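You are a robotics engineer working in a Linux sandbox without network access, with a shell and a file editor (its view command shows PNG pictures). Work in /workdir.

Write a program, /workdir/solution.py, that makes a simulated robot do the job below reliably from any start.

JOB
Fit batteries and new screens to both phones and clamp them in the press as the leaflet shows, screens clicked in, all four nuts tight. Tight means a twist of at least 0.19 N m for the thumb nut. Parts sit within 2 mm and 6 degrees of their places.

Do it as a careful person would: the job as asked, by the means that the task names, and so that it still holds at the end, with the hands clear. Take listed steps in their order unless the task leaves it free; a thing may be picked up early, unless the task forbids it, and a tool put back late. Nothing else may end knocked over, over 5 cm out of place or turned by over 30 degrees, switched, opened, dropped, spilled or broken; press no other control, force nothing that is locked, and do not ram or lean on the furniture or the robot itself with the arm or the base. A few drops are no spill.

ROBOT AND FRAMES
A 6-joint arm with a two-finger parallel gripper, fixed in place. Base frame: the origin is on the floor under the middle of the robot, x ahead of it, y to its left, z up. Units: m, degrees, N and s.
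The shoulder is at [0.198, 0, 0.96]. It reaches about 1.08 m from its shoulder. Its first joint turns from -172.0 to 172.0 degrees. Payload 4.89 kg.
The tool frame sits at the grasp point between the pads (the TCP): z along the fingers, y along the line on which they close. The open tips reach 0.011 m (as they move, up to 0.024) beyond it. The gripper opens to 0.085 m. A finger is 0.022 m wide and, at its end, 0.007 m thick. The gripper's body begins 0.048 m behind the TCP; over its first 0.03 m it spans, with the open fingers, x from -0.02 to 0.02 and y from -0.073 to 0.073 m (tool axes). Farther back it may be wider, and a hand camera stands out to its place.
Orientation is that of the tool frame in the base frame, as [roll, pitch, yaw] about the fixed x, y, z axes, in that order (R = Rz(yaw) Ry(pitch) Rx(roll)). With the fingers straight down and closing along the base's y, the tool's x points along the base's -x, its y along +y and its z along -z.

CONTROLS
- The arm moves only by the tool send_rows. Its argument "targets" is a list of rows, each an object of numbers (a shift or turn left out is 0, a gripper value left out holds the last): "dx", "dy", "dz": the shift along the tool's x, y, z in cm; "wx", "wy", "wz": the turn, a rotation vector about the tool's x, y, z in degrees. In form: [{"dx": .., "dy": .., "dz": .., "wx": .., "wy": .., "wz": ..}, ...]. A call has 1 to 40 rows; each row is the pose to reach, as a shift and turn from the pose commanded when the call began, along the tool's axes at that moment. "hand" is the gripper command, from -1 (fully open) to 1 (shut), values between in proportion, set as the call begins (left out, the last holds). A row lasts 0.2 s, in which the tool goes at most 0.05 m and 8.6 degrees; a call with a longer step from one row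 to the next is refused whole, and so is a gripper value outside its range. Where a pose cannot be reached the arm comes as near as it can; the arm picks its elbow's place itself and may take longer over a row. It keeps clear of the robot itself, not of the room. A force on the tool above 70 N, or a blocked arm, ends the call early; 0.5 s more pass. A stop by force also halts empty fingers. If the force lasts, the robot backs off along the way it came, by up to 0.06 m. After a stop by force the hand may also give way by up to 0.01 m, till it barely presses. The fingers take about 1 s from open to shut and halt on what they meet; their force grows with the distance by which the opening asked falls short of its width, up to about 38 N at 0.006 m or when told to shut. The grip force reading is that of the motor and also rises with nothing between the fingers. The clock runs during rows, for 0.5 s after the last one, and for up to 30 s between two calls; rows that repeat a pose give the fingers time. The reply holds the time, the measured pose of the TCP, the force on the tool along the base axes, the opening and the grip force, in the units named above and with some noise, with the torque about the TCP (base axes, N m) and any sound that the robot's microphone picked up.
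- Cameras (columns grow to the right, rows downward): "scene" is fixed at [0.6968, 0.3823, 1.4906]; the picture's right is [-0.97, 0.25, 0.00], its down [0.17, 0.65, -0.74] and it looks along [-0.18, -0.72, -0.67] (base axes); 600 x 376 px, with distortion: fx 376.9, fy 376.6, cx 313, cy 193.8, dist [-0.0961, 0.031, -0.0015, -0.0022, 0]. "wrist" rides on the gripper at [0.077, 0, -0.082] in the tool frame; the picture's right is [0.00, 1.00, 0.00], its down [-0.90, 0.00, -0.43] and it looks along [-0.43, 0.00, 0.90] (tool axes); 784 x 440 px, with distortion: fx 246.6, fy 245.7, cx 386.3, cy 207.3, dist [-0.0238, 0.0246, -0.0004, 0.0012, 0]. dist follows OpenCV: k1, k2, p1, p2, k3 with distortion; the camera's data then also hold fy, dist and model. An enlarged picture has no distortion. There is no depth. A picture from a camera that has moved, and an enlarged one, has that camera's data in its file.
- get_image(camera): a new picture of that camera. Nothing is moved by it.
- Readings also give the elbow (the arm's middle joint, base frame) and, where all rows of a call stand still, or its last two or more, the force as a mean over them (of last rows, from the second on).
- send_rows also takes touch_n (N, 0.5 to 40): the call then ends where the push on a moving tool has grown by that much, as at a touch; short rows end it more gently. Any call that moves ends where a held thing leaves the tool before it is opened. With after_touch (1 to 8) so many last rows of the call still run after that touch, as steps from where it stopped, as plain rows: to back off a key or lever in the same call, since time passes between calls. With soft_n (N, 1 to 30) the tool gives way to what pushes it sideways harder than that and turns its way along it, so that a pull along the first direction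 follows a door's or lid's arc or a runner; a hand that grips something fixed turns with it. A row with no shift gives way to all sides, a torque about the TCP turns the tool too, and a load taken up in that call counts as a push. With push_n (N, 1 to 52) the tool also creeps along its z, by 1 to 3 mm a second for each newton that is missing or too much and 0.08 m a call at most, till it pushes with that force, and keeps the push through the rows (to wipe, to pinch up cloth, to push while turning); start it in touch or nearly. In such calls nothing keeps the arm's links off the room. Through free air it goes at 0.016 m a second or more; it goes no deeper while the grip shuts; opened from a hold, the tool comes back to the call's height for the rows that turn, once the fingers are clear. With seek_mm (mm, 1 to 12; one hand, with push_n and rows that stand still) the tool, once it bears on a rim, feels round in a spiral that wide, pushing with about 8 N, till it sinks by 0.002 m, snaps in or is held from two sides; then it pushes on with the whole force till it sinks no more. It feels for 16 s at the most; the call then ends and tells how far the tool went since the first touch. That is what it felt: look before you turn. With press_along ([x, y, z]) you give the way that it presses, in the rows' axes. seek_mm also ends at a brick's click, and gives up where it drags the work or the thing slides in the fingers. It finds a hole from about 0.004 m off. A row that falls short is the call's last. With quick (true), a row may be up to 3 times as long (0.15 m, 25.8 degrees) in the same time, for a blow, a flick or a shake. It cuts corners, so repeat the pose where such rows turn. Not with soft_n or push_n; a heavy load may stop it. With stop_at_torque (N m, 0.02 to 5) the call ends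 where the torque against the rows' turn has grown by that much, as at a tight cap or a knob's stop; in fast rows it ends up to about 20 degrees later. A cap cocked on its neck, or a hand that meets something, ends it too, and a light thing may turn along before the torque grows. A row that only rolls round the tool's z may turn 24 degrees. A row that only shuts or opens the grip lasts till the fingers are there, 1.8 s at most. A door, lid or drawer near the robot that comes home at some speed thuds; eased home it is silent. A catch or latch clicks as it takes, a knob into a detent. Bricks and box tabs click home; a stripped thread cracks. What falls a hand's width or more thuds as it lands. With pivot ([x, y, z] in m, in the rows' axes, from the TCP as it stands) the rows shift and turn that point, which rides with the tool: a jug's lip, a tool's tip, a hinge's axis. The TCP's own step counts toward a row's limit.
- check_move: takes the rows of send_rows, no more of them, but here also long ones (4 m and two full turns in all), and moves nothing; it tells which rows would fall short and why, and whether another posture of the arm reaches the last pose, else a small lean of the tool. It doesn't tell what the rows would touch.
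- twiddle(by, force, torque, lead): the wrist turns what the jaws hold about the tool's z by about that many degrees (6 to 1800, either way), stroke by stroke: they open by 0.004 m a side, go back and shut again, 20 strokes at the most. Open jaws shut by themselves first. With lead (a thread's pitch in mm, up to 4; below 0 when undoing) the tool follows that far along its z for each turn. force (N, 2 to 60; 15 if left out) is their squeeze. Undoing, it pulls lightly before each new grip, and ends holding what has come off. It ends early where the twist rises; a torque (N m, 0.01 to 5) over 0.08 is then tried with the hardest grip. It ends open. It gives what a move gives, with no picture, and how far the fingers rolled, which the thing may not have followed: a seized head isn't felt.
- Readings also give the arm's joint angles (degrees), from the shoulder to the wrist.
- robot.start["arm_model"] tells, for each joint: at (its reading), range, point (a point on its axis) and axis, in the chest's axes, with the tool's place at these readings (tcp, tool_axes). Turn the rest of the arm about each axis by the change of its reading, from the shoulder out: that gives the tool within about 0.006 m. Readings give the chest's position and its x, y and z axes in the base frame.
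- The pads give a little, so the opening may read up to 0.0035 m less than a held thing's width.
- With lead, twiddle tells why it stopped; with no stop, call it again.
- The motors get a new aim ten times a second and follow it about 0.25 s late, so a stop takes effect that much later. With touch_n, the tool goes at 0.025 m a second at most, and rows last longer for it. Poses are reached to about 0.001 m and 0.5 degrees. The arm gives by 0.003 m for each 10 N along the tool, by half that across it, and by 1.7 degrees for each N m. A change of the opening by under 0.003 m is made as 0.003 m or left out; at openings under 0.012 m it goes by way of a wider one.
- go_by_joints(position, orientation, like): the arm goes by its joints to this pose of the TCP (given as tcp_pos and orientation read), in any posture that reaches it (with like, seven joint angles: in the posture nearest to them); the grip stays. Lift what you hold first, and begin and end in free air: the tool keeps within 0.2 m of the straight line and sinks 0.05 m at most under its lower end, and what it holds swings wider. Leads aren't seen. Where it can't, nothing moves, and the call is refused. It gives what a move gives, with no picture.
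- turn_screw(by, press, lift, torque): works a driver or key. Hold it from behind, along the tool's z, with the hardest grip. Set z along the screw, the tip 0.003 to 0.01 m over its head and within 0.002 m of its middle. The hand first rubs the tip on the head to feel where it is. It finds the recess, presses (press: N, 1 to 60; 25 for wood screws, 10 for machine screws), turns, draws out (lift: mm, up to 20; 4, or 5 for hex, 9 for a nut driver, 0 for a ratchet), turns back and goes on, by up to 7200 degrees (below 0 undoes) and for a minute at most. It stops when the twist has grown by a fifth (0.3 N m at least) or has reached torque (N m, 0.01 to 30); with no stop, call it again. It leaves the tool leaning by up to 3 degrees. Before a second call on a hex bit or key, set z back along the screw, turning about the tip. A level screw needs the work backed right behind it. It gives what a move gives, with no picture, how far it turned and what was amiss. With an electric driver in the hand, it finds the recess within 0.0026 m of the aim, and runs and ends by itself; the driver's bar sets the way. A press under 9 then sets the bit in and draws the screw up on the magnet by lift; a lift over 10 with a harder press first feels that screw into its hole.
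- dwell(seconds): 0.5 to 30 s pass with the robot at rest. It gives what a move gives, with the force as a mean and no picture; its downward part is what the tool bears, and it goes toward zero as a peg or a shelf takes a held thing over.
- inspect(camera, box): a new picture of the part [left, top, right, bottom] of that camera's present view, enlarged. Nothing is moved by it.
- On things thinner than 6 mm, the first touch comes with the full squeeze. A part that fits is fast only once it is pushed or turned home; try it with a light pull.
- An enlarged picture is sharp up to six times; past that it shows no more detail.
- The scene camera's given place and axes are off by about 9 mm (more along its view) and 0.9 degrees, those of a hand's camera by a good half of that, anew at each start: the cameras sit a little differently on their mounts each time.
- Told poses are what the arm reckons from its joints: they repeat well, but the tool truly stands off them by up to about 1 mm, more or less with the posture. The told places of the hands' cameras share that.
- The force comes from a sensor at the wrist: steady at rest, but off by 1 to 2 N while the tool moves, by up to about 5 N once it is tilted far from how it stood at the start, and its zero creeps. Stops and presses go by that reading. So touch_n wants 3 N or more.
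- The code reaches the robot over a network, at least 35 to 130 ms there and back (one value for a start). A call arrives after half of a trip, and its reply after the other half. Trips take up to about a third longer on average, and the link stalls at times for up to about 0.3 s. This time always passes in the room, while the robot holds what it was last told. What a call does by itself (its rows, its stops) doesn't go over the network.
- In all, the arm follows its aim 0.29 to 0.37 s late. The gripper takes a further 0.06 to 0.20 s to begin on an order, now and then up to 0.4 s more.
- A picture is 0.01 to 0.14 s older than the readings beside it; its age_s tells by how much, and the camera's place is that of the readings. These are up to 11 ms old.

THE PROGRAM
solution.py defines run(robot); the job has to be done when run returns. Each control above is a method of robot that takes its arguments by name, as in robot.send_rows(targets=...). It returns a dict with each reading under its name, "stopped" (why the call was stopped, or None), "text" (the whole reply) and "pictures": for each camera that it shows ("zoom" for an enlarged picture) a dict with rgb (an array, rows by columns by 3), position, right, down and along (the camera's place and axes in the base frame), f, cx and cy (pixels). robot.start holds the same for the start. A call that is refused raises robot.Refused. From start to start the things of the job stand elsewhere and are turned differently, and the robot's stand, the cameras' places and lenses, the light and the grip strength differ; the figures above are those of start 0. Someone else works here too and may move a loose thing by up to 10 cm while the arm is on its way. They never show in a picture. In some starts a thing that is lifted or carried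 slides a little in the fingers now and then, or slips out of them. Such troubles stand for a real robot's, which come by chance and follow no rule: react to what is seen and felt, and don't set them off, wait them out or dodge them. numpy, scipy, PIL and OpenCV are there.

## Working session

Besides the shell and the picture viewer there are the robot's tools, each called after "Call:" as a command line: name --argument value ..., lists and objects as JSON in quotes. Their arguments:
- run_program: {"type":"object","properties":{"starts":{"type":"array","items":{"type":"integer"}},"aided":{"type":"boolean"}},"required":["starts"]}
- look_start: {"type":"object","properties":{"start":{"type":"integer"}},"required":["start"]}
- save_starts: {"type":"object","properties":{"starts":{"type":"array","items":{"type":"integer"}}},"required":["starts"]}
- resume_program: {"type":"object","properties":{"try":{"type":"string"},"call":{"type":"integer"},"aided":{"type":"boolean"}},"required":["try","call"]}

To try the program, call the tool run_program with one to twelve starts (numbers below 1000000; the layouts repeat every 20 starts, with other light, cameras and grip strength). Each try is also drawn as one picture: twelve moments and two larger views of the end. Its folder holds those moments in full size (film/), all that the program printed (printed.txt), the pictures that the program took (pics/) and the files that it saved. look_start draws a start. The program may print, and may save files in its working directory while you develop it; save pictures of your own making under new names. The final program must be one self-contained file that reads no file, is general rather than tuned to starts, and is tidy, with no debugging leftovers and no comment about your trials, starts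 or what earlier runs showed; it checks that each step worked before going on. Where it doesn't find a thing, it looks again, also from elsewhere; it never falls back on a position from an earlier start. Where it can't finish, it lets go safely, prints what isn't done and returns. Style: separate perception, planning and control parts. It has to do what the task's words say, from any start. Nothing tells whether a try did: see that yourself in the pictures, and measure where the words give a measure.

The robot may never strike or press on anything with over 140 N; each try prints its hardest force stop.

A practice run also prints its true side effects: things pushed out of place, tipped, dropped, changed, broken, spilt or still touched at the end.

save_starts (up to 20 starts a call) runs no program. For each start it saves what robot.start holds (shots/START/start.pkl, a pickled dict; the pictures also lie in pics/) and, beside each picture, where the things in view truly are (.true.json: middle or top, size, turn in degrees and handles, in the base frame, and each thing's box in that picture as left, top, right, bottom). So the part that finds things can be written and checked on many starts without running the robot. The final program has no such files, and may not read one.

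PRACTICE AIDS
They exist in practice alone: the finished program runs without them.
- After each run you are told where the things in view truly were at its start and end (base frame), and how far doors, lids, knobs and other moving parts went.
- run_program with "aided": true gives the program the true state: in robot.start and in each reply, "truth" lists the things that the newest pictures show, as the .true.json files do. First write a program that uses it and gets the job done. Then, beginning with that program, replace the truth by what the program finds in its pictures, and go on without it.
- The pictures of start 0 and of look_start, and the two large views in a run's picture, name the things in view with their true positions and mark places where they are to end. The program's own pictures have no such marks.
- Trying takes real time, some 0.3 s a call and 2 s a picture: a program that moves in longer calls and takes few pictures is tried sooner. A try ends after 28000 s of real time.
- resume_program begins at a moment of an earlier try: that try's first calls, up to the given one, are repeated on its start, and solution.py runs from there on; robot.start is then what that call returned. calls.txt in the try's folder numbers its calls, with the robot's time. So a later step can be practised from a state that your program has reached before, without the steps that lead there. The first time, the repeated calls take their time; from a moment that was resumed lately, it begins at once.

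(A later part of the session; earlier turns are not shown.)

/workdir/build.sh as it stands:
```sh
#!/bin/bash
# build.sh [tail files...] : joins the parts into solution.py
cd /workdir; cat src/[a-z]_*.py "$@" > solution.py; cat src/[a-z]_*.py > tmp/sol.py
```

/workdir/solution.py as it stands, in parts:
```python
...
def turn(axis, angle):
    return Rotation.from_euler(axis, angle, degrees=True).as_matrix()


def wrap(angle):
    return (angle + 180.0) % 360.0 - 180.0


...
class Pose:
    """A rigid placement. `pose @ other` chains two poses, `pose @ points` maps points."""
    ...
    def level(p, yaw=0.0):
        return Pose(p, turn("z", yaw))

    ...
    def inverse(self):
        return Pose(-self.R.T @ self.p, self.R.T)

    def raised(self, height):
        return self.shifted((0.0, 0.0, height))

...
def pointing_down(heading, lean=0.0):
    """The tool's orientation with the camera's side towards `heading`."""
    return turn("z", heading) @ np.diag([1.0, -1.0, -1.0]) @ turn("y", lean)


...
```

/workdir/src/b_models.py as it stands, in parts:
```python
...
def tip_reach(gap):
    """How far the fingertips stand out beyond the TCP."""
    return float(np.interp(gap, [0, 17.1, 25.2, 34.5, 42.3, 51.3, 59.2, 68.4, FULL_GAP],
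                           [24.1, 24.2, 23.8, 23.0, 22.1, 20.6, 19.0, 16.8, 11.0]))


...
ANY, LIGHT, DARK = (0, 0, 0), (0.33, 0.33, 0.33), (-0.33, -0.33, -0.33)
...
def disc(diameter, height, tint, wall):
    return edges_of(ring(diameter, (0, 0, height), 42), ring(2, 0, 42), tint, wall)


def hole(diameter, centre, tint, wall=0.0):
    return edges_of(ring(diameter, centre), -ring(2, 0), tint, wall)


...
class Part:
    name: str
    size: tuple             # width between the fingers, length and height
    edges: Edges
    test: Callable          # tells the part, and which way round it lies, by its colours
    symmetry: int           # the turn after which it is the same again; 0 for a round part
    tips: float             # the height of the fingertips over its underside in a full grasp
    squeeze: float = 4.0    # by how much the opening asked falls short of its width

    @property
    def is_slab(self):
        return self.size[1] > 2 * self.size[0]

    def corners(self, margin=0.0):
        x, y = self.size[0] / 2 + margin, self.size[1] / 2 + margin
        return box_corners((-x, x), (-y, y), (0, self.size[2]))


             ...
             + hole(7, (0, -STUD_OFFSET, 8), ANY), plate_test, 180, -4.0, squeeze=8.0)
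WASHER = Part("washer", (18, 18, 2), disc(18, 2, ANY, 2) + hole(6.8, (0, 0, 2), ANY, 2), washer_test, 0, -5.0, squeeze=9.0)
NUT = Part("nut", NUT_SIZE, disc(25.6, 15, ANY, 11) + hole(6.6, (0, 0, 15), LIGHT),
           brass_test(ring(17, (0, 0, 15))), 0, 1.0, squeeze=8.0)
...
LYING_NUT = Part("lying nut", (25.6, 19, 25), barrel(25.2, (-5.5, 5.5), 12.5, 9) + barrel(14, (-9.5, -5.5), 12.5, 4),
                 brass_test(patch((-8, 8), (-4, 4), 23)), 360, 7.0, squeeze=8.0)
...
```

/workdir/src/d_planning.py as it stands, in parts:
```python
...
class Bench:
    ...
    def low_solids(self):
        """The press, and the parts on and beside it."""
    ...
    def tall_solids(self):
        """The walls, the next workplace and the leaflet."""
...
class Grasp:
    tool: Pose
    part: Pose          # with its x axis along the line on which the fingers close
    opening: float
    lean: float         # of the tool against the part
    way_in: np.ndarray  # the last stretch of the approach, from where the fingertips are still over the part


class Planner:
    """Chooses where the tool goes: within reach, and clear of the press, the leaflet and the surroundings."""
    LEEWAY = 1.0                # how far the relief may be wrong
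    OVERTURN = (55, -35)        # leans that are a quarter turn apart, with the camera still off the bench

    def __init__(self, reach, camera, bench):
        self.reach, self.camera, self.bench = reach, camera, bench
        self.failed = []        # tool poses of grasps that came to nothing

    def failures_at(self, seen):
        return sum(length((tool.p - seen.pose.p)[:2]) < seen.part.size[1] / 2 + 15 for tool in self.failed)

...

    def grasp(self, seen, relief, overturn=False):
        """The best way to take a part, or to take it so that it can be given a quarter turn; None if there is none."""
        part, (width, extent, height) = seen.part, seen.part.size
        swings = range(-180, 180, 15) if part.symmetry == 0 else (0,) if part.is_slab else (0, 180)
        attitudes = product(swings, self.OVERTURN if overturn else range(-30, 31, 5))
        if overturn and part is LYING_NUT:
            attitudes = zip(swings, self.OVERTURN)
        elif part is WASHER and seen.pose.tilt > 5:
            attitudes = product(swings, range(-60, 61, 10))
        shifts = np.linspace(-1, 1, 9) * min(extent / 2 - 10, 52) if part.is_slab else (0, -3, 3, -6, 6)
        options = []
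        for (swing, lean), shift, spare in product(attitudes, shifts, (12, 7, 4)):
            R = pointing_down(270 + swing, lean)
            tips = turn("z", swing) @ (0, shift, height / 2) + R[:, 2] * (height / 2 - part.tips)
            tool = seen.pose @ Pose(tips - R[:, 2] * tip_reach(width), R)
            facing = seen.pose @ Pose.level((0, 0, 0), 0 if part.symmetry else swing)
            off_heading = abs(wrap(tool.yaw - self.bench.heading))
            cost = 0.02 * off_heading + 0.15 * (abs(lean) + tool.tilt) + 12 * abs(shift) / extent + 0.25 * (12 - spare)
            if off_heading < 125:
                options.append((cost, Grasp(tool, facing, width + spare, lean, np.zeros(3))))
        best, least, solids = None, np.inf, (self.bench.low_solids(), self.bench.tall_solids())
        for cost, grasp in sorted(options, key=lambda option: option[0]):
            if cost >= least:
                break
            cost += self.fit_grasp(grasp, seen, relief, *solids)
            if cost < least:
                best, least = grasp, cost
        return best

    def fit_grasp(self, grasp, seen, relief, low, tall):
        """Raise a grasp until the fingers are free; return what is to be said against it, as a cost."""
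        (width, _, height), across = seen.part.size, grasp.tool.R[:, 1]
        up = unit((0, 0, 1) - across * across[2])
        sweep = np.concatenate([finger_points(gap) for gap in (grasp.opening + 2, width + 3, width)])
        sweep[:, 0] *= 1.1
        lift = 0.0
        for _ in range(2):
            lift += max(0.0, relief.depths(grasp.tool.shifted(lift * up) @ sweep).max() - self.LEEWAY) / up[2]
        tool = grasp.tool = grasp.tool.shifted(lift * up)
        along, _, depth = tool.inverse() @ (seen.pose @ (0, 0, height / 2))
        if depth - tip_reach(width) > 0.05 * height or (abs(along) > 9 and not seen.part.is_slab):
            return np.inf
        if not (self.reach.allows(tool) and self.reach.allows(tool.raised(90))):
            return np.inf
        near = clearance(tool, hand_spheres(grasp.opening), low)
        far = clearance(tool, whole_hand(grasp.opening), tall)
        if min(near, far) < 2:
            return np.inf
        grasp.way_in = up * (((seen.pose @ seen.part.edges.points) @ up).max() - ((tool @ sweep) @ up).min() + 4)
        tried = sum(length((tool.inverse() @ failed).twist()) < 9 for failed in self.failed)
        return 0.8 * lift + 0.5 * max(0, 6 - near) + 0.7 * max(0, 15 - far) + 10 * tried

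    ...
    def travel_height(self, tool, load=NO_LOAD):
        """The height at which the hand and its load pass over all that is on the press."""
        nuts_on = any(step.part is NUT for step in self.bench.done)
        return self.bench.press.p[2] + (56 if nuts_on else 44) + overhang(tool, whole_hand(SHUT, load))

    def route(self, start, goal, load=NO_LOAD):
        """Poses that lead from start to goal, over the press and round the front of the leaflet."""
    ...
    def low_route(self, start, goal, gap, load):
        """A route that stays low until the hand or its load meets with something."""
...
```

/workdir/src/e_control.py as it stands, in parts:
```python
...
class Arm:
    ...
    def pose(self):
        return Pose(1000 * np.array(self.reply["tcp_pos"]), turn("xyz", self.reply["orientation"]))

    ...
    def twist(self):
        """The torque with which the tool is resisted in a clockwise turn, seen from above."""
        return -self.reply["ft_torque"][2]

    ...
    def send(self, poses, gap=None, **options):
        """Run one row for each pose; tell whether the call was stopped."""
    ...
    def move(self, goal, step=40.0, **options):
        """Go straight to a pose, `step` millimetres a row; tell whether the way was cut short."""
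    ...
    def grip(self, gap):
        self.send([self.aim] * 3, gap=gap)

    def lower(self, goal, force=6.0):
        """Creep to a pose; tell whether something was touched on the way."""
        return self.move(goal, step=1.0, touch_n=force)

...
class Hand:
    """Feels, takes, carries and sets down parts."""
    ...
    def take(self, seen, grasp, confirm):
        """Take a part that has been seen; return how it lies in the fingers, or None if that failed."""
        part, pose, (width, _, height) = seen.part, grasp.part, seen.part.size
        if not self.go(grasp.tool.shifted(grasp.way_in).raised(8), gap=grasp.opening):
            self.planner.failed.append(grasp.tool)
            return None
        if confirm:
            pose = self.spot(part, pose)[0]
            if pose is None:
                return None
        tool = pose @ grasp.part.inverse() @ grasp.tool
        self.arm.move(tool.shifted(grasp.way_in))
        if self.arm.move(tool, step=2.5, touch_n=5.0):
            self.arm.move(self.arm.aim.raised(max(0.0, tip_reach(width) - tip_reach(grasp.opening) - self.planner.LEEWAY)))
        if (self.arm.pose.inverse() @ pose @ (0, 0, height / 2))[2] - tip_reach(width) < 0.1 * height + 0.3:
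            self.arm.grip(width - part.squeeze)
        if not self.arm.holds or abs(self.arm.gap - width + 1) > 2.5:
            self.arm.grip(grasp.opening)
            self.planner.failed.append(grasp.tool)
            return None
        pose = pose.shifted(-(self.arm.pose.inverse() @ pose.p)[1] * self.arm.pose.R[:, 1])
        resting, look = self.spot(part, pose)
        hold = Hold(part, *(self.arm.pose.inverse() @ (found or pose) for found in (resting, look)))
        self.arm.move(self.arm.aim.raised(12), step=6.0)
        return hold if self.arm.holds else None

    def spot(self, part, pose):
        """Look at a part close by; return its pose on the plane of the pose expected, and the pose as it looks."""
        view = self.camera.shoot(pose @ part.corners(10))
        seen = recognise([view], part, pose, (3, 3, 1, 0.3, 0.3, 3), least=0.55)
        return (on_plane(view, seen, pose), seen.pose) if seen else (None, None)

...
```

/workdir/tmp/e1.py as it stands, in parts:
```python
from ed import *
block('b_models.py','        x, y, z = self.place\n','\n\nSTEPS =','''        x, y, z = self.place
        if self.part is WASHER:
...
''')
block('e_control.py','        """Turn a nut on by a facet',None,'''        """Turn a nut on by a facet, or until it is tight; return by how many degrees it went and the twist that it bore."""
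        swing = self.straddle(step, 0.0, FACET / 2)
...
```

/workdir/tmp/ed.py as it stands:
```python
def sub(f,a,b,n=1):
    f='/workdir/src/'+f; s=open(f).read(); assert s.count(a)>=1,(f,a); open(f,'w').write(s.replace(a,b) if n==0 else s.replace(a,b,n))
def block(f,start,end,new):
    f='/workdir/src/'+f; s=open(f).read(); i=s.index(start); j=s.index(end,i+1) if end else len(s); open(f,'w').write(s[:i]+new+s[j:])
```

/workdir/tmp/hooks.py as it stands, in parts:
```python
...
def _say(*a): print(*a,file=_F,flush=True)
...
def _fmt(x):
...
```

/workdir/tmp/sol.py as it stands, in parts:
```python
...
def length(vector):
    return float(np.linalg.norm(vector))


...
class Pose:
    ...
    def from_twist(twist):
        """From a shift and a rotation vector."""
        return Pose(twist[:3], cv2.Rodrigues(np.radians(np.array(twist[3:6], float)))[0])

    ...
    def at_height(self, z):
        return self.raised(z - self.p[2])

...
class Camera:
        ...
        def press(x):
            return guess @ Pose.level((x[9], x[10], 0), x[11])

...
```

Call:
run_program --starts '[20,24]' --aided true

```text
start 20: the program ran to its end; ended at 572 s after 427 calls; force stops 0; side effects: none; picture: runs/026_start20/film.png
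truly, at the start (base frame, m): gold phone body middle [0.619, -0.244, 0.756], turned -133.0 degrees; slim battery middle [0.774, -0.284, 0.755], turned -133.0 degrees; silicone pad middle [0.74, -0.116, 0.755], turned -133.0 degrees; press plate middle [0.746, -0.365, 0.757], turned -133.0 degrees; washer middle [0.801, -0.226, 0.754], turned -133.0 degrees; washer middle [0.835, -0.19, 0.754], turned -133.0 degrees; blue phone body middle [0.32, -0.531, 0.756], turned -131.0 degrees; slim battery middle [0.375, -0.681, 0.755], turned -131.0 degrees; silicone pad middle [0.205, -0.664, 0.755], turned -131.0 degrees; press plate middle [0.453, -0.645, 0.757], turned -131.0 degrees; white screen middle [0.679, -0.18, 0.754], turned -133.0 degrees; thumb nut middle [0.912, -0.31, 0.752], turned 81.0 degrees; thumb nut middle [0.84, -0.059, 0.747], turned -150.0 degrees; black screen middle [0.263, -0.598, 0.754], turned -131.0 degrees; thumb nut middle [0.665, -0.599, 0.747], turned -140.0 degrees; thumb nut middle [0.44, -0.521, 0.747], turned -152.0 degrees
truly, at the end (base frame, m): gold phone body middle [0.619, -0.244, 0.756], turned -133.0 degrees; slim battery middle [0.774, -0.284, 0.755], turned -133.0 degrees; silicone pad middle [0.74, -0.116, 0.755], turned -133.0 degrees; press plate middle [0.746, -0.365, 0.757], turned -133.0 degrees; washer middle [0.465, -0.331, 0.741], turned -157.0 degrees; washer middle [0.835, -0.19, 0.754], turned -133.0 degrees; blue phone body middle [0.32, -0.531, 0.756], turned -131.0 degrees; silicone pad middle [0.205, -0.664, 0.755], turned -131.0 degrees; press plate middle [0.453, -0.645, 0.757], turned -131.0 degrees; white screen middle [0.679, -0.18, 0.754], turned -133.0 degrees; thumb nut middle [0.912, -0.31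, 0.752], turned 81.0 degrees; thumb nut middle [0.84, -0.059, 0.747], turned -150.0 degrees; black screen middle [0.263, -0.598, 0.754], turned -131.0 degrees; thumb nut middle [0.665, -0.599, 0.747], turned -140.0 degrees; parts board middle [0.748, -0.246, 0.746], turned -133.0 degrees; parts board middle [0.335, -0.66, 0.746], turned -131.0 degrees

start 24: the program ran to its end; ended at 548 s after 448 calls; force stops 0; side effects: none; picture: runs/026_start24/film.png
truly, at the start (base frame, m): gold phone body middle [0.63, -0.172, 0.756], turned -135.0 degrees; slim battery middle [0.784, -0.216, 0.755], turned -135.0 degrees; silicone pad middle [0.754, -0.047, 0.755], turned -135.0 degrees; press plate middle [0.754, -0.296, 0.757], turned -135.0 degrees; washer middle [0.812, -0.159, 0.754], turned -135.0 degrees; washer middle [0.848, -0.124, 0.754], turned -135.0 degrees; blue phone body middle [0.37, -0.432, 0.756], turned -135.0 degrees; slim battery middle [0.414, -0.586, 0.755], turned -135.0 degrees; silicone pad middle [0.245, -0.556, 0.755], turned -135.0 degrees; press plate middle [0.494, -0.556, 0.757], turned -135.0 degrees; washer middle [0.357, -0.614, 0.754], turned -135.0 degrees; washer middle [0.322, -0.65, 0.754], turned -135.0 degrees; white screen middle [0.692, -0.11, 0.754], turned -135.0 degrees; thumb nut middle [0.983, -0.301, 0.747], turned 38.0 degrees; thumb nut middle [0.994, -0.166, 0.747], turned -31.0 degrees; black screen middle [0.308, -0.494, 0.754], turned -135.0 degrees
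truly, at the end (base frame, m): gold phone body middle [0.63, -0.172, 0.756], turned -135.0 degrees; slim battery middle [0.784, -0.216, 0.755], turned -135.0 degrees; silicone pad middle [0.754, -0.047, 0.755], turned -135.0 degrees; press plate middle [0.754, -0.296, 0.757], turned -135.0 degrees; washer middle [0.461, -0.27, 0.741], turned -158.0 degrees; washer middle [0.848, -0.124, 0.754], turned -135.0 degrees; blue phone body middle [0.37, -0.432, 0.756], turned -135.0 degrees; silicone pad middle [0.245, -0.556, 0.755], turned -135.0 degrees; press plate middle [0.494, -0.556, 0.757], turned -135.0 degrees; white screen middle [0.692, -0.11, 0.754], turned -135.0 degrees; thumb nut middle [0.983, -0.301, 0.747], turned 38.0 degrees; thumb nut middle [0.994, -0.166, 0.747], turned -31.0 degrees; black screen middle [0.308, -0.494, 0.754], turned -135.0 degrees; thumb nut middle [0.163, -0.659, 0.747], turned -134.0 degrees; thumb nut middle [0.204, -0.453, 0.747], turned -123.0 degrees; parts board middle [0.375, -0.561, 0.746], turned -135.0 degrees
```

```bash
cd /workdir && grep -h 'PINCH\|NOTE' runs/026*/trace.txt | cut -c7-220
```

```text
dz-0.5 (6, 3, 0, -3) press 3 lean -15 past 0 F 7.2 19.7/0.0(0.1) 18.0/0.0(0.2)! 3.1/0.0(0.3)! up 15.3/0.0 sq 8.2/0.1  [32.  4. 32.] 0
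dz0.1 (6, 3, 0, -3, -6) press 3 lean -15 past 0 F 7.7 20.1/0.0(0.1) 16.7/2.5(0.2) 16.7/18.6(0.2) 16.7/17.9(0.2) up 16.7/18.3 sq 16.3/48.7 OK [12.  0. 23.] 0
dz0.1 (6, 3, 0, -3) press 6 lean -15 past 0 F 15.3 21.1/3.3(0.0) 17.7/3.4(0.2) 16.7/16.2(0.2) up 16.7/16.6 sq 16.3/48.3 OK [12.  0. 23.] 0
dz-0.0 (6, 3, 0, -3) press 3 lean 15 past 0 F 8.7 19.7/0.4(0.1) 16.7/4.5(0.3) 16.7/16.1(0.3) up 15.0/0.0 sq 9.5/0.1  [-12.  -0.  35.] 0
dz0.0 (6, 3, 0, -3, -6) press 3 lean 15 past 0 F 9.4 20.1/1.1(0.1) 16.3/1.8(0.2) 16.3/15.9(0.2) 16.3/18.7(0.3) up 16.3/19.0 sq 16.3/49.1 OK [-9. -0. 24.] 0
dz-0.1 (6, 3, 0, -3) press 6 lean 15 past 0 F 17.6 20.7/2.3(0.0) 17.7/3.7(0.1) 16.3/18.3(0.2) up 15.3/0.0 sq 8.5/0.1  [-12.   1.  32.] 0
dz-0.3 (6, 3, 0, -3) press 3 lean -28 past 0 F 7.2 20.7/0.0(0.0) 17.3/0.7(0.2) 16.3/16.2(0.0) up 21.1/0.9 sq 8.2/0.1  [16. -0. 33.] 0
dz-0.2 (6, 3, 0, -3, -6) press 3 lean -28 past 0 F 7.2 20.1/0.5(0.0) 16.3/5.1(0.1) 16.3/32.2(0.1) 16.3/20.4(0.1) up 16.3/20.8 sq 16.3/48.6 OK [10.  0. 23.] 0
dz-0.3 (6, 3, 0, -3) press 6 lean -28 past 0 F 14.5 20.7/3.6(0.3) 16.3/0.0(0.2)! 16.7/6.0(0.4)! up 15.0/0.0 sq 9.9/0.0  [18. -0. 36.] 0
dz-0.4 (6, 3, 0, -3) press 3 lean 28 past 0 F 10.1 20.4/1.0(0.1) 16.7/0.7(0.2) 16.3/16.0(0.2) up 20.1/0.9 sq 9.5/0.0  [-16.   0.  34.] 0
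dz0.5 (6, 3, 0, -3, -6) press 3 lean 28 past 0 F 9.6 18.4/1.9(0.1) 18.4/2.0(0.1) 16.3/38.7(0.1)! 16.3/21.2(0.2) up 16.3/20.8 sq 16.3/48.8 OK [-10.   0.  24.] 0
dz0.3 (6, 3, 0, -3) press 6 lean 28 past 0 F 18.8 20.7/3.6(0.0) 17.7/3.3(-0.1) 16.3/16.7(0.0) up 15.3/0.1 sq 8.5/0.1  [-14.  -0.  31.] 0
dz-0.2 (6, 3, 0, -3) press 4 lean -15 past -1.5 F 10.3 20.4/2.3(0.1) 16.3/1.1(0.2) 16.3/18.3(0.2) up 16.3/49.0 sq 16.3/48.8 OK [12. -0. 22.] 0
dz0.5 (6, 3, 0, -3) press 4 lean -15 past 1.5 F 9.9 20.1/1.5(0.1) 16.3/1.7(0.2) 16.3/21.0(0.2) up 22.1/0.8 sq 9.9/0.1  [12. -0. 34.] 0
dz-0.8 (6, 3, 0, -3) press 4 lean 28 past -1.5 F 12.8 20.4/1.8(0.1) 16.7/1.7(0.1) 16.3/4.6(0.0) up 18.4/0.6 sq 9.5/0.1  [-16.  -1.  33.] 0
dz0.0 (6, 3, 0, -3) press 4 lean 28 past 1.5 F 12.9 20.1/2.1(0.1) 16.3/2.2(0.6) 16.3/18.1(0.6) up 15.0/0.9 sq 9.9/0.1  [-16.   0.  33.] 0
dz-0.1 (6, 3, 0, -3) press 3 lean -15 past 0 F 8.1 17.9/1.9(0.1) 17.9/1.3(0.1) 17.9/18.7(0.1) up 17.9/17.9 sq 17.5/38.6 OK [10. -0. 23.] 0
dz0.2 (6, 3, 0, -3, -6) press 3 lean -15 past 0 F 7.8 19.4/2.0(0.2) 17.9/10.0(0.2) 17.9/18.2(0.2) 17.9/23.4(0.2) up 17.9/23.9 sq 17.5/38.1 OK [11. -0. 24.] 0
dz-0.0 (6, 3, 0, -3) press 6 lean -15 past 0 F 15.6 20.1/3.9(0.1) 17.9/9.0(0.2) 17.9/17.0(0.2) up 17.9/18.5 sq 5.7/0.1  [20. -0. 30.] 0
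dz-0.2 (6, 3, 0, -3) press 3 lean 15 past 0 F 8.6 21.3/0.1(0.0) 16.7/1.4(-0.3) 16.7/18.4(-0.2) up 16.7/38.7 sq 16.7/39.0 OK [-10.  -0.  24.] 0
dz-0.3 (6, 3, 0, -3, -6) press 3 lean 15 past 0 F 8.4 20.5/0.0(0.0) 16.7/4.0(0.2)! 16.3/38.8(0.2) 16.7/20.6(0.2) up 16.3/20.7 sq 16.3/38.7 OK [-10.  -0.  24.] 0
dz-0.1 (6, 3, 0, -3) press 6 lean 15 past 0 F 16.6 20.1/4.4(0.0) 16.7/4.5(0.4) 16.3/39.0(0.5) up 16.3/38.5 sq 16.3/38.4 OK [-10.  -0.  24.] 0
dz0.0 (6, 3, 0, -3) press 3 lean -28 past 0 F 7.5 21.3/0.1(-0.1) 16.7/1.4(0.0) 16.7/38.6(0.1) up 16.7/38.6 sq 16.7/39.1 OK [11. -0. 23.] 0
dz-0.1 (6, 3, 0, -3, -6) press 3 lean -28 past 0 F 8.0 21.3/0.1(0.0) 16.7/1.5(0.1) 16.3/38.7(0.2) 16.7/20.4(0.2) up 16.3/19.4 sq 16.3/39.2 OK [11. -0. 24.] 0
dz-0.5 (6, 3, 0, -3) press 6 lean -28 past 0 F 15.2 19.4/2.9(0.2) 16.7/7.6(0.3) 16.3/16.7(0.3) up 16.3/39.0 sq 16.3/38.5 OK [11.  0. 24.] 0
dz-0.9 (6, 3, 0, -3) press 3 lean 28 past 0 F 9.4 19.4/2.6(0.1) 16.7/7.1(0.2) 16.3/39.6(0.3) up 17.5/0.1 sq 8.0/0.1  [-16.   0.  34.] 0
dz-0.4 (6, 3, 0, -3, -6) press 3 lean 28 past 0 F 9.8 20.1/1.5(0.0) 16.3/5.8(0.2) 16.3/38.9(0.3) 16.3/20.7(0.3) up 16.3/20.5 sq 16.3/38.7 OK [-11.  -0.  24.] 0
dz0.1 (6, 3, 0, -3) press 6 lean 28 past 0 F 18.7 17.9/0.0(0.2) 17.9/0.1(0.2) 16.3/17.0(0.3) up 16.3/39.1 sq 16.3/38.7 OK [-10.   0.  24.] 0
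dz-0.6 (6, 3, 0, -3) press 4 lean -15 past -1.5 F 10.1 19.4/2.1(0.1) 16.3/3.0(0.4)! 16.3/38.3(0.4) up 16.3/38.6 sq 16.3/38.9 OK [13. -0. 23.] 0
dz0.8 (6, 3, 0, -3) press 4 lean -15 past 1.5 F 10.8 20.1/3.0(0.1) 19.4/0.5(0.4)! 16.3/3.9(0.3)! up 14.8/0.0 sq 9.5/0.1  [15.  0. 39.] 0
dz-1.3 (6, 3, 0, -3) press 4 lean 28 past -1.5 F 12.7 18.2/1.4(0.0) 16.3/0.1(0.0) 16.3/38.9(0.1) up 16.3/39.0 sq 16.3/38.5 OK [-11.   0.  24.] 0
dz0.8 (6, 3, 0, -3) press 4 lean 28 past 1.5 F 12.5 19.8/3.6(0.0) 16.3/5.7(-0.1) 16.3/38.8(0.0) up 16.3/38.8 sq 16.3/38.6 OK [-8.  1. 25.] 0
```

```bash
cd /workdir/tmp && cat > e2.py <<'EOF'
from ed import *
sub('b_models.py',"falls short of its width\n","falls short of its width\n    bite: float = 0.0       # how far the fingertips must pass its middle, lest they ride over it\n")
sub('b_models.py','''WASHER = Part("washer", (18, 18, 2), disc(18, 2, ANY, 2) + hole(6.8, (0, 0, 2), ANY, 2), washer_test, 0, -5.0, squeeze=9.0)''',
'''WASHER = Part("washer", (18, 18, 2), disc(18, 2, ANY, 2) + hole(6.8, (0, 0, 2), ANY, 2),
              washer_test, 0, -5.0, squeeze=9.0, bite=2.8)''')
block('d_planning.py','    way_in: np.ndarray','\n\nclass Planner','''    pinch: bool = False                 # with the corners of the fingertips, pressed on the ground
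    way_in: np.ndarray = None           # the last stretch of the approach, from where the fingertips are still over the part
''')
sub('d_planning.py','''    part: Pose          # with its x axis along the line on which the fingers close
    opening: float
    lean: float         # of the tool against the part
''','''    part: Pose                          # with its x axis along the line on which the fingers close
    opening: float
    lean: float                         # of the tool against the part
''')
block('d_planning.py','    def grasp(self, seen','    def fit_grasp','''    def grasp(self, seen, relief, overturn=False):
        """The best way to take a part, or to take it so that it can be given a quarter turn; None if there is none."""
        options = []
        for cost, grasp in [*self.grips(seen, overturn), *(self.pinches(seen) if seen.part is WASHER else ())]:
            off_heading = abs(wrap(grasp.tool.yaw - self.bench.heading))
            if off_heading < 125:
                options.append((cost + 0.02 * off_heading + 0.15 * (abs(grasp.lean) + grasp.tool.tilt), grasp))
        best, least, solids = None, np.inf, (self.bench.low_solids(), self.bench.tall_solids())
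        for cost, grasp in sorted(options, key=lambda option: option[0]):
            if cost >= least:
                break
            cost += self.fit_grasp(grasp, seen, relief, *solids)
            if cost < least:
                best, least = grasp, cost
        return best

    def grips(self, seen, overturn):
        """The grasps with the part deep between the fingers, each with a cost."""
        part, (width, extent, height) = seen.part, seen.part.size
        swings = range(-180, 180, 15) if part.symmetry == 0 else (0,) if part.is_slab else (0, 180)
        attitudes = product(swings, self.OVERTURN if overturn else range(-30, 31, 5))
        if overturn and part is LYING_NUT:
            attitudes = zip(swings, self.OVERTURN)
        elif part is WASHER and seen.pose.tilt > 5:
            attitudes = product(swings, range(-60, 61, 10))
        shifts = np.linspace(-1, 1, 9) * min(extent / 2 - 10, 52) if part.is_slab else (0, -3, 3, -6, 6)
        for (swing, lean), shift, spare in product(attitudes, shifts, (12, 7, 4)):
            R = pointing_down(270 + swing, lean)
            tips = turn("z", swing) @ (0, shift, height / 2) + R[:, 2] * (height / 2 - part.tips)
            tool = seen.pose @ Pose(tips - R[:, 2] * tip_reach(width), R)
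            facing = seen.pose @ Pose.level((0, 0, 0), 0 if part.symmetry else swing)
            yield 12 * abs(shift) / extent + 0.25 * (12 - spare), Grasp(tool, facing, width + spare, lean)

    def pinches(self, seen):
        """The grasps for a thin disc that lies flat, each with a cost."""
        opening = seen.part.size[0] + 6
        for swing, lean in product(range(-180, 180, 15), (-15, 15, -28, 28)):
            R = pointing_down(270 + swing, lean)
            tool = seen.pose @ Pose(-R @ (11.5 * np.sign(-R[2, 0]), 0, tip_reach(opening)), R)
            facing = seen.pose @ Pose.level((0, 0, 0), swing)
            yield 6 - 5 * self.failures_at(seen), Grasp(tool, facing, opening, lean, pinch=True)

''')
sub('d_planning.py','''        if depth - tip_reach(width) > 0.05 * height or (abs(along) > 9 and not seen.part.is_slab):
            return np.inf
''','''        deep = tip_reach(width) - depth > seen.part.bite - 0.05 * height and (abs(along) < 9 or seen.part.is_slab)
        if not (lift < 0.5 if grasp.pinch else deep):
            return np.inf
''')
block('e_control.py','        if self.arm.move(tool, step=2.5, touch_n=5.0):\n            self.arm.move(self.arm.aim.raised(max','        if not self.arm.holds or abs','''        if grasp.pinch:
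            self.pinch(tool, width)
        else:
            self.close_on(part, pose, tool, grasp.opening)
''')
sub('e_control.py',"part, pose, (width, _, height) = seen.part, grasp.part, seen.part.size","part, pose, width = seen.part, grasp.part, seen.part.size[0]")
sub('e_control.py','''    def spot(self, part, pose):''','''    def close_on(self, part, pose, tool, opening):
        """Lower the open fingers round a part, and close them if they get deep enough."""
        width, _, height = part.size
        if self.arm.move(tool, step=2.5, touch_n=5.0):
            self.arm.move(self.arm.aim.raised(max(0.0, tip_reach(width) - tip_reach(opening) - self.planner.LEEWAY)))
        if tip_reach(width) - (self.arm.pose.inverse() @ pose @ (0, 0, height / 2))[2] > part.bite - 0.1 * height - 0.3:
            self.arm.grip(width - part.squeeze)

    def pinch(self, tool, width):
        """Press the fingertips on the ground beside a thin part, and close them little by little."""
        self.arm.lower(tool.raised(-3), force=3.5)
        self.arm.send([self.arm.aim.raised(-3)] * 2)
        for spare in (3, 0, -3, -6):
            self.arm.grip(width + spare)

    def spot(self, part, pose):''')
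EOF
python3 e2.py; cd ..; ./build.sh; python3 -c "import ast;ast.parse(open('solution.py').read())"; cat tmp/data.py | head -40; grep -n "hand\b" tmp/hooks.py | head
```

```text
import sys,pickle,glob,time,os; sys.path.insert(0,'/workdir/tmp')
from sol import *
np.set_printoptions(precision=2,suppress=True,linewidth=220)
class Run:
    def __init__(s,d):
        s.d=d; x=pickle.load(open(d+'/log.pkl','rb')); s.x=x; s.log=x['log']; s.error=x['error']; s.press=Pose(*x['press']) if x['press'] else None
        s.files=sorted(glob.glob(d+'/pics/*_zoom.png'),key=lambda f:int(os.path.basename(f).split('_')[0])); assert len(s.files)==len(s.log),(len(s.files),len(s.log))
    def idx(s,tag): return [i for i,l in enumerate(s.log) if l['tag'].startswith(tag) and l['camera']=='wrist']
    def view(s,i,error=None):
        l=s.log[i]; pic=dict(l['picture'],rgb=cv2.imread(s.files[i])[...,::-1])
        return View(pic,s.error if error is None else error,Pose(*l['tool']),l['gap'])
def montage(ims,cols,w,out='tmp/a.png',names=None):
    o=[]
    for k,im in enumerate(ims):
        im=cv2.resize(np.ascontiguousarray(im[...,::-1]).clip(0,255).astype(np.uint8),(w,int(im.shape[0]*w/im.shape[1])),interpolation=cv2.INTER_AREA)
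        if names: cv2.putText(im,str(names[k]),(3,12),0,0.42,(0,0,0),3); cv2.putText(im,str(names[k]),(3,12),0,0.42,(0,255,255),1)
        o.append(im)
    h=max(i.shape[0] for i in o); o=[np.pad(i,((0,h-i.shape[0]),(0,0),(0,0))) for i in o]
    while len(o)%cols: o.append(o[0]*0)
    cv2.imwrite(out,np.vstack([np.hstack(o[i:i+cols]) for i in range(0,len(o),cols)]))
def flat(v,pose,hx,hy,z,res):
    xs=np.arange(-hx,hx,res); ys=np.arange(hy,-hy,-res); X,Y=np.meshgrid(xs,ys)
    return sample(v.rgb,v.project(pose@np.dstack([X,Y,0*X+z])))
def tpose(t):
    c=1000*np.array(t['centre']); s=1000*np.array(t['size']); return Pose.level(c-(0,0,s[2]/2),t['yaw']),s
NAME={'gold phone body':GOLD_BODY,'blue phone body':BLUE_BODY,'slim battery':BATTERY,'white screen':WHITE_SCREEN,'black screen':BLACK_SCREEN,'silicone pad':PAD,'press plate':PLATE,'washer':WASHER,'thumb nut':NUT}
def draw(v,seen):
    im=v.rgb.clip(0,255).astype(np.uint8).copy()
    for s in seen:
        for q in v.project(s.pose@s.part.edges.points): cv2.circle(im,tuple(q.round().astype(int).tolist()),1,(255,0,255),-1)
    return im
```

```bash
cd /workdir && sed -i 's/if not (lift < 0.5 if grasp.pinch else deep)/if not (lift < 1.5 if grasp.pinch else deep)/' src/d_planning.py && cat > tmp/inject.py <<'EOF'
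import random as _rnd
_CH={'washer':0.6,'nut':0.7}; _DEF=0.25; _R=[None]; _DONE=set()
_carry=Hand.carry
def _carry2(self,hold,tool):
    if _R[0] is None: _R[0]=_rnd.Random(int(abs(self.bench.press.p[0])*1000)+_SEED)
    r=_R[0]; n=len(self.bench.done)
    if n in _DONE or r.random()>_CH.get(hold.part.name,_DEF):
        _DONE.add(n); return _carry(self,hold,tool)
    _DONE.add(n)
    start, load = self.arm.aim, hold.load
    goal = tool.at_height(max(tool.p[2], self.planner.travel_height(tool, load)))
    poses = self.planner.low_route(start, goal, self.arm.gap, load) if hold.part.size[0] < 40 else self.planner.route(start, goal, load)
    d=[length(b.p-a.p) for a,b in zip([start]+poses,poses)]; at=r.random()*sum(d)
    for p,l in zip(poses,d):
        if at>l: self.arm.move(p,step=25.0); at-=l; continue
        way=(self.arm.aim.inverse()@p).twist(); a0=self.arm.aim
        self.arm.move(a0@Pose.from_twist(way*max(0,at-50)/l),step=25.0)
        self.arm.move(a0@Pose.from_twist(way*min(l,at+50)/l),step=25.0,gap=hold.part.size[0]+7)
        self.arm.grip(hold.part.size[0]+7); self.arm.move(self.arm.aim.raised(3)); self.arm.grip(hold.part.size[0]-hold.part.squeeze) if self.arm.pose.p[2]-self.bench.press.p[2]>200 else None
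        break
    _say('INJECT',hold.part.name,_fmt(self.arm.pose)); return False
Hand.carry=_carry2
_SEED=1
EOF
./build.sh tmp/hooks.py tmp/inject.py
```

```text
(no output)
```

Call:
run_program --starts '[21,22,25,27]' --aided true

```text
start 21: the program ran to its end; ended at 1542 s after 1011 calls; force stops 0; side effects: none; picture: runs/027_start21/film.png
truly, at the start (base frame, m): gold phone body middle [0.568, -0.23, 0.756], turned -135.0 degrees; slim battery middle [0.722, -0.273, 0.755], turned -135.0 degrees; silicone pad middle [0.691, -0.104, 0.755], turned -135.0 degrees; press plate middle [0.693, -0.353, 0.757], turned -135.0 degrees; washer middle [0.75, -0.216, 0.754], turned -135.0 degrees; washer middle [0.785, -0.18, 0.754], turned -135.0 degrees; blue phone body middle [0.312, -0.469, 0.756], turned -137.0 degrees; slim battery middle [0.351, -0.625, 0.755], turned -137.0 degrees; silicone pad middle [0.184, -0.589, 0.755], turned -137.0 degrees; press plate middle [0.432, -0.597, 0.757], turned -137.0 degrees; washer middle [0.294, -0.651, 0.754], turned -137.0 degrees; washer middle [0.257, -0.685, 0.754], turned -137.0 degrees; white screen middle [0.629, -0.167, 0.754], turned -135.0 degrees; thumb nut middle [0.942, -0.314, 0.747], turned 87.0 degrees; thumb nut middle [0.837, -0.349, 0.747], turned -81.0 degrees; black screen middle [0.248, -0.529, 0.754], turned -137.0 degrees
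truly, at the end (base frame, m): gold phone body middle [0.555, -0.425, 0.757], turned -135.0 degrees; silicone pad middle [0.554, -0.424, 0.765], turned -135.0 degrees; press plate middle [0.554, -0.425, 0.771], turned -135.0 degrees; washer middle [0.61, -0.48, 0.776], turned -63.0 degrees; blue phone body middle [0.481, -0.498, 0.757], turned -135.0 degrees; silicone pad middle [0.481, -0.498, 0.765], turned -135.0 degrees; press plate middle [0.481, -0.498, 0.771], turned -135.0 degrees; washer middle [0.536, -0.553, 0.776], turned -157.0 degrees; washer middle [0.426, -0.443, 0.776], turned -139.0 degrees; white screen middle [0.555, -0.425, 0.761], turned -135.0 degrees; thumb nut middle [0.46, -0.289, 0.752], turned 136.0 degrees; thumb nut middle [0.499, -0.369, 0.791], turned -23.0 degrees; black screen middle [0.481, -0.498, 0.761], turned -135.0 degrees; thumb nut middle [0.61, -0.479, 0.791], turned -158.0 degrees; thumb nut middle [0.46, -0.288, 0.776], turned -45.0 degrees; parts board middle [0.313, -0.599, 0.746], turned -137.0 degrees
Stopped: no nut was found. Still to do: fit the nut at the front in the blue bay; fit the nut at the back in the blue bay; tighten the nut at the front in the gold bay; tighten the nut at the back in the gold bay; tighten the nut at the front in the blue bay; tighten the nut at the back in the blue bay.
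6 left; wall 1537 latched True

start 22: the program ran to its end; ended at 1374 s after 1019 calls; force stops 0; side effects: none; picture: runs/027_start22/film.png
truly, at the start (base frame, m): gold phone body middle [0.48, -0.17, 0.756], turned -137.0 degrees; slim battery middle [0.633, -0.218, 0.755], turned -137.0 degrees; silicone pad middle [0.608, -0.049, 0.755], turned -137.0 degrees; press plate middle [0.6, -0.297, 0.757], turned -137.0 degrees; washer middle [0.663, -0.162, 0.754], turned -137.0 degrees; washer middle [0.699, -0.128, 0.754], turned -137.0 degrees; blue phone body middle [0.226, -0.407, 0.756], turned -131.0 degrees; slim battery middle [0.281, -0.557, 0.755], turned -131.0 degrees; silicone pad middle [0.111, -0.54, 0.755], turned -131.0 degrees; press plate middle [0.359, -0.521, 0.757], turned -131.0 degrees; washer middle [0.227, -0.59, 0.754], turned -131.0 degrees; washer middle [0.194, -0.627, 0.754], turned -131.0 degrees; white screen middle [0.544, -0.109, 0.754], turned -137.0 degrees; thumb nut middle [0.538, -0.474, 0.747], turned 62.0 degrees; thumb nut middle [0.85, -0.231, 0.747], turned 4.0 degrees; black screen middle [0.169, -0.473, 0.754], turned -131.0 degrees
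truly, at the end (base frame, m): gold phone body middle [0.484, -0.354, 0.757], turned -135.0 degrees; silicone pad middle [0.487, -0.368, 0.765], turned -134.0 degrees; press plate middle [0.484, -0.354, 0.773], turned -134.0 degrees; washer middle [0.428, -0.299, 0.777], turned -133.0 degrees; blue phone body middle [0.41, -0.428, 0.757], turned -135.0 degrees; silicone pad middle [0.411, -0.429, 0.765], turned -135.0 degrees; press plate middle [0.41, -0.428, 0.771], turned -135.0 degrees; washer middle [0.401, -0.464, 0.762], turned 177.0 degrees; washer middle [0.539, -0.409, 0.78], turned -126.0 degrees; white screen middle [0.484, -0.354, 0.761], turned -135.0 degrees; thumb nut middle [0.538, -0.474, 0.747], turned 62.0 degrees; thumb nut middle [0.85, -0.231, 0.747], turned 4.0 degrees; black screen middle [0.41, -0.428, 0.761], turned -135.0 degrees; thumb nut middle [0.167, -0.768, 0.747], turned -71.0 degrees; thumb nut middle [0.381, -0.762, 0.747], turned 32.0 degrees; parts board middle [0.24, -0.535, 0.746], turned -131.0 degrees
Stopped: the washer at the back in the gold bay could not be fitted. Still to do: fit the washer at the back in the gold bay; fit the washer at the front in the blue bay; fit the washer at the back in the blue bay; fit the nut at the front in the gold bay; fit the nut at the back in the gold bay; fit the nut at the front in the blue bay; fit the nut at the back in the blue bay; tighten the nut at the front in the gold bay; tighten the nut at the back in the gold bay; tighten the nut at the front in the blue bay; tighten the nut at the back in the blue bay.
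11 left; wall 1494 latched True

start 25: the program ran to its end; ended at 1124 s after 814 calls; force stops 0; side effects: none; picture: runs/027_start25/film.png
truly, at the start (base frame, m): gold phone body middle [0.618, -0.099, 0.756], turned -137.0 degrees; slim battery middle [0.771, -0.148, 0.755], turned -137.0 degrees; silicone pad middle [0.746, 0.022, 0.755], turned -137.0 degrees; press plate middle [0.738, -0.227, 0.757], turned -137.0 degrees; washer middle [0.8, -0.092, 0.754], turned -137.0 degrees; washer middle [0.837, -0.057, 0.754], turned -137.0 degrees; blue phone body middle [0.384, -0.333, 0.756], turned -138.0 degrees; slim battery middle [0.419, -0.489, 0.755], turned -138.0 degrees; silicone pad middle [0.253, -0.45, 0.755], turned -138.0 degrees; press plate middle [0.501, -0.463, 0.757], turned -138.0 degrees; washer middle [0.361, -0.514, 0.754], turned -138.0 degrees; washer middle [0.324, -0.548, 0.754], turned -138.0 degrees; white screen middle [0.682, -0.039, 0.754], turned -137.0 degrees; thumb nut middle [0.96, -0.25, 0.747], turned -17.0 degrees; thumb nut middle [0.854, -0.197, 0.752], turned -45.0 degrees; black screen middle [0.318, -0.392, 0.754], turned -138.0 degrees
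truly, at the end (base frame, m): gold phone body middle [0.626, -0.283, 0.757], turned -135.0 degrees; silicone pad middle [0.626, -0.283, 0.765], turned -135.0 degrees; press plate middle [0.626, -0.283, 0.771], turned -135.0 degrees; washer middle [0.65, -0.355, 0.755], turned 123.0 degrees; washer middle [0.571, -0.228, 0.776], turned -138.0 degrees; blue phone body middle [0.552, -0.356, 0.757], turned -135.0 degrees; silicone pad middle [0.552, -0.357, 0.765], turned -135.0 degrees; press plate middle [0.552, -0.357, 0.771], turned -135.0 degrees; washer middle [0.68, -0.338, 0.776], turned -142.0 degrees; washer middle [0.496, -0.302, 0.776], turned -141.0 degrees; white screen middle [0.626, -0.283, 0.761], turned -135.0 degrees; thumb nut middle [0.96, -0.25, 0.747], turned -17.0 degrees; thumb nut middle [0.854, -0.197, 0.752], turned -45.0 degrees; black screen middle [0.552, -0.356, 0.761], turned -135.0 degrees; thumb nut middle [0.202, -0.548, 0.747], turned 23.0 degrees; thumb nut middle [0.263, -0.627, 0.747], turned -103.0 degrees
Stopped: the washer at the back in the blue bay could not be fitted. Still to do: fit the washer at the back in the blue bay; fit the nut at the front in the gold bay; fit the nut at the back in the gold bay; fit the nut at the front in the blue bay; fit the nut at the back in the blue bay; tighten the nut at the front in the gold bay; tighten the nut at the back in the gold bay; tighten the nut at the front in the blue bay; tighten the nut at the back in the blue bay.
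9 left; wall 1132 latched True

start 27: the program ran to its end; ended at 387 s after 253 calls; force stops 0; side effects: none; picture: runs/027_start27/film.png
truly, at the start (base frame, m): gold phone body middle [0.613, -0.061, 0.756], turned -139.0 degrees; slim battery middle [0.763, -0.116, 0.755], turned -139.0 degrees; silicone pad middle [0.746, 0.054, 0.755], turned -139.0 degrees; press plate middle [0.727, -0.194, 0.757], turned -139.0 degrees; washer middle [0.834, -0.03, 0.754], turned -139.0 degrees; blue phone body middle [0.366, -0.314, 0.756], turned -135.0 degrees; slim battery middle [0.408, -0.469, 0.755], turned -135.0 degrees; silicone pad middle [0.24, -0.438, 0.755], turned -135.0 degrees; press plate middle [0.488, -0.439, 0.757], turned -135.0 degrees; washer middle [0.316, -0.532, 0.754], turned -135.0 degrees; white screen middle [0.679, -0.004, 0.754], turned -139.0 degrees; thumb nut middle [0.684, -0.314, 0.747], turned -96.0 degrees; thumb nut middle [0.867, 0.119, 0.747], turned -31.0 degrees; black screen middle [0.303, -0.376, 0.754], turned -135.0 degrees; thumb nut middle [0.15, -0.582, 0.747], turned -68.0 degrees; thumb nut middle [0.203, -0.528, 0.747], turned 86.0 degrees
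truly, at the end (base frame, m): gold phone body middle [0.59, -0.248, 0.757], turned -135.0 degrees; slim battery middle [0.583, -0.241, 0.758], turned -135.0 degrees; silicone pad middle [0.746, 0.054, 0.755], turned -139.0 degrees; press plate middle [0.727, -0.194, 0.757], turned -140.0 degrees; washer middle [0.796, -0.062, 0.754], turned -139.0 degrees; washer middle [0.834, -0.03, 0.754], turned -139.0 degrees; blue phone body middle [0.516, -0.321, 0.757], turned -135.0 degrees; slim battery middle [0.51, -0.315, 0.757], turned -135.0 degrees; silicone pad middle [0.24, -0.438, 0.755], turned -135.0 degrees; press plate middle [0.488, -0.439, 0.757], turned -135.0 degrees; washer middle [0.352, -0.496, 0.754], turned -135.0 degrees; washer middle [0.316, -0.532, 0.754], turned -135.0 degrees; white screen middle [0.639, -0.163, 0.754], turned 32.0 degrees; thumb nut middle [0.684, -0.314, 0.747], turned -96.0 degrees; thumb nut middle [0.867, 0.119, 0.747], turned -31.0 degrees; black screen middle [0.303, -0.376, 0.754], turned -135.0 degrees
Stopped: no white screen was found. Still to do: fit the white screen in the gold bay; fit the black screen in the blue bay; fit the pad in the gold bay; fit the pad in the blue bay; fit the plate in the gold bay; fit the plate in the blue bay; fit the washer at the front in the gold bay; fit the washer at the back in the gold bay; fit the washer at the front in the blue bay; fit the washer at the back in the blue bay; fit the nut at the front in the gold bay; fit the nut at the back in the gold bay; fit the nut at the front in the blue bay; fit the nut at the back in the blue bay; tighten the nut at the front in the gold bay; tighten the nut at the back in the gold bay; tighten the nut at the front in the blue bay; tighten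 the nut at the back in the blue bay.
18 left; wall 389 latched False
```

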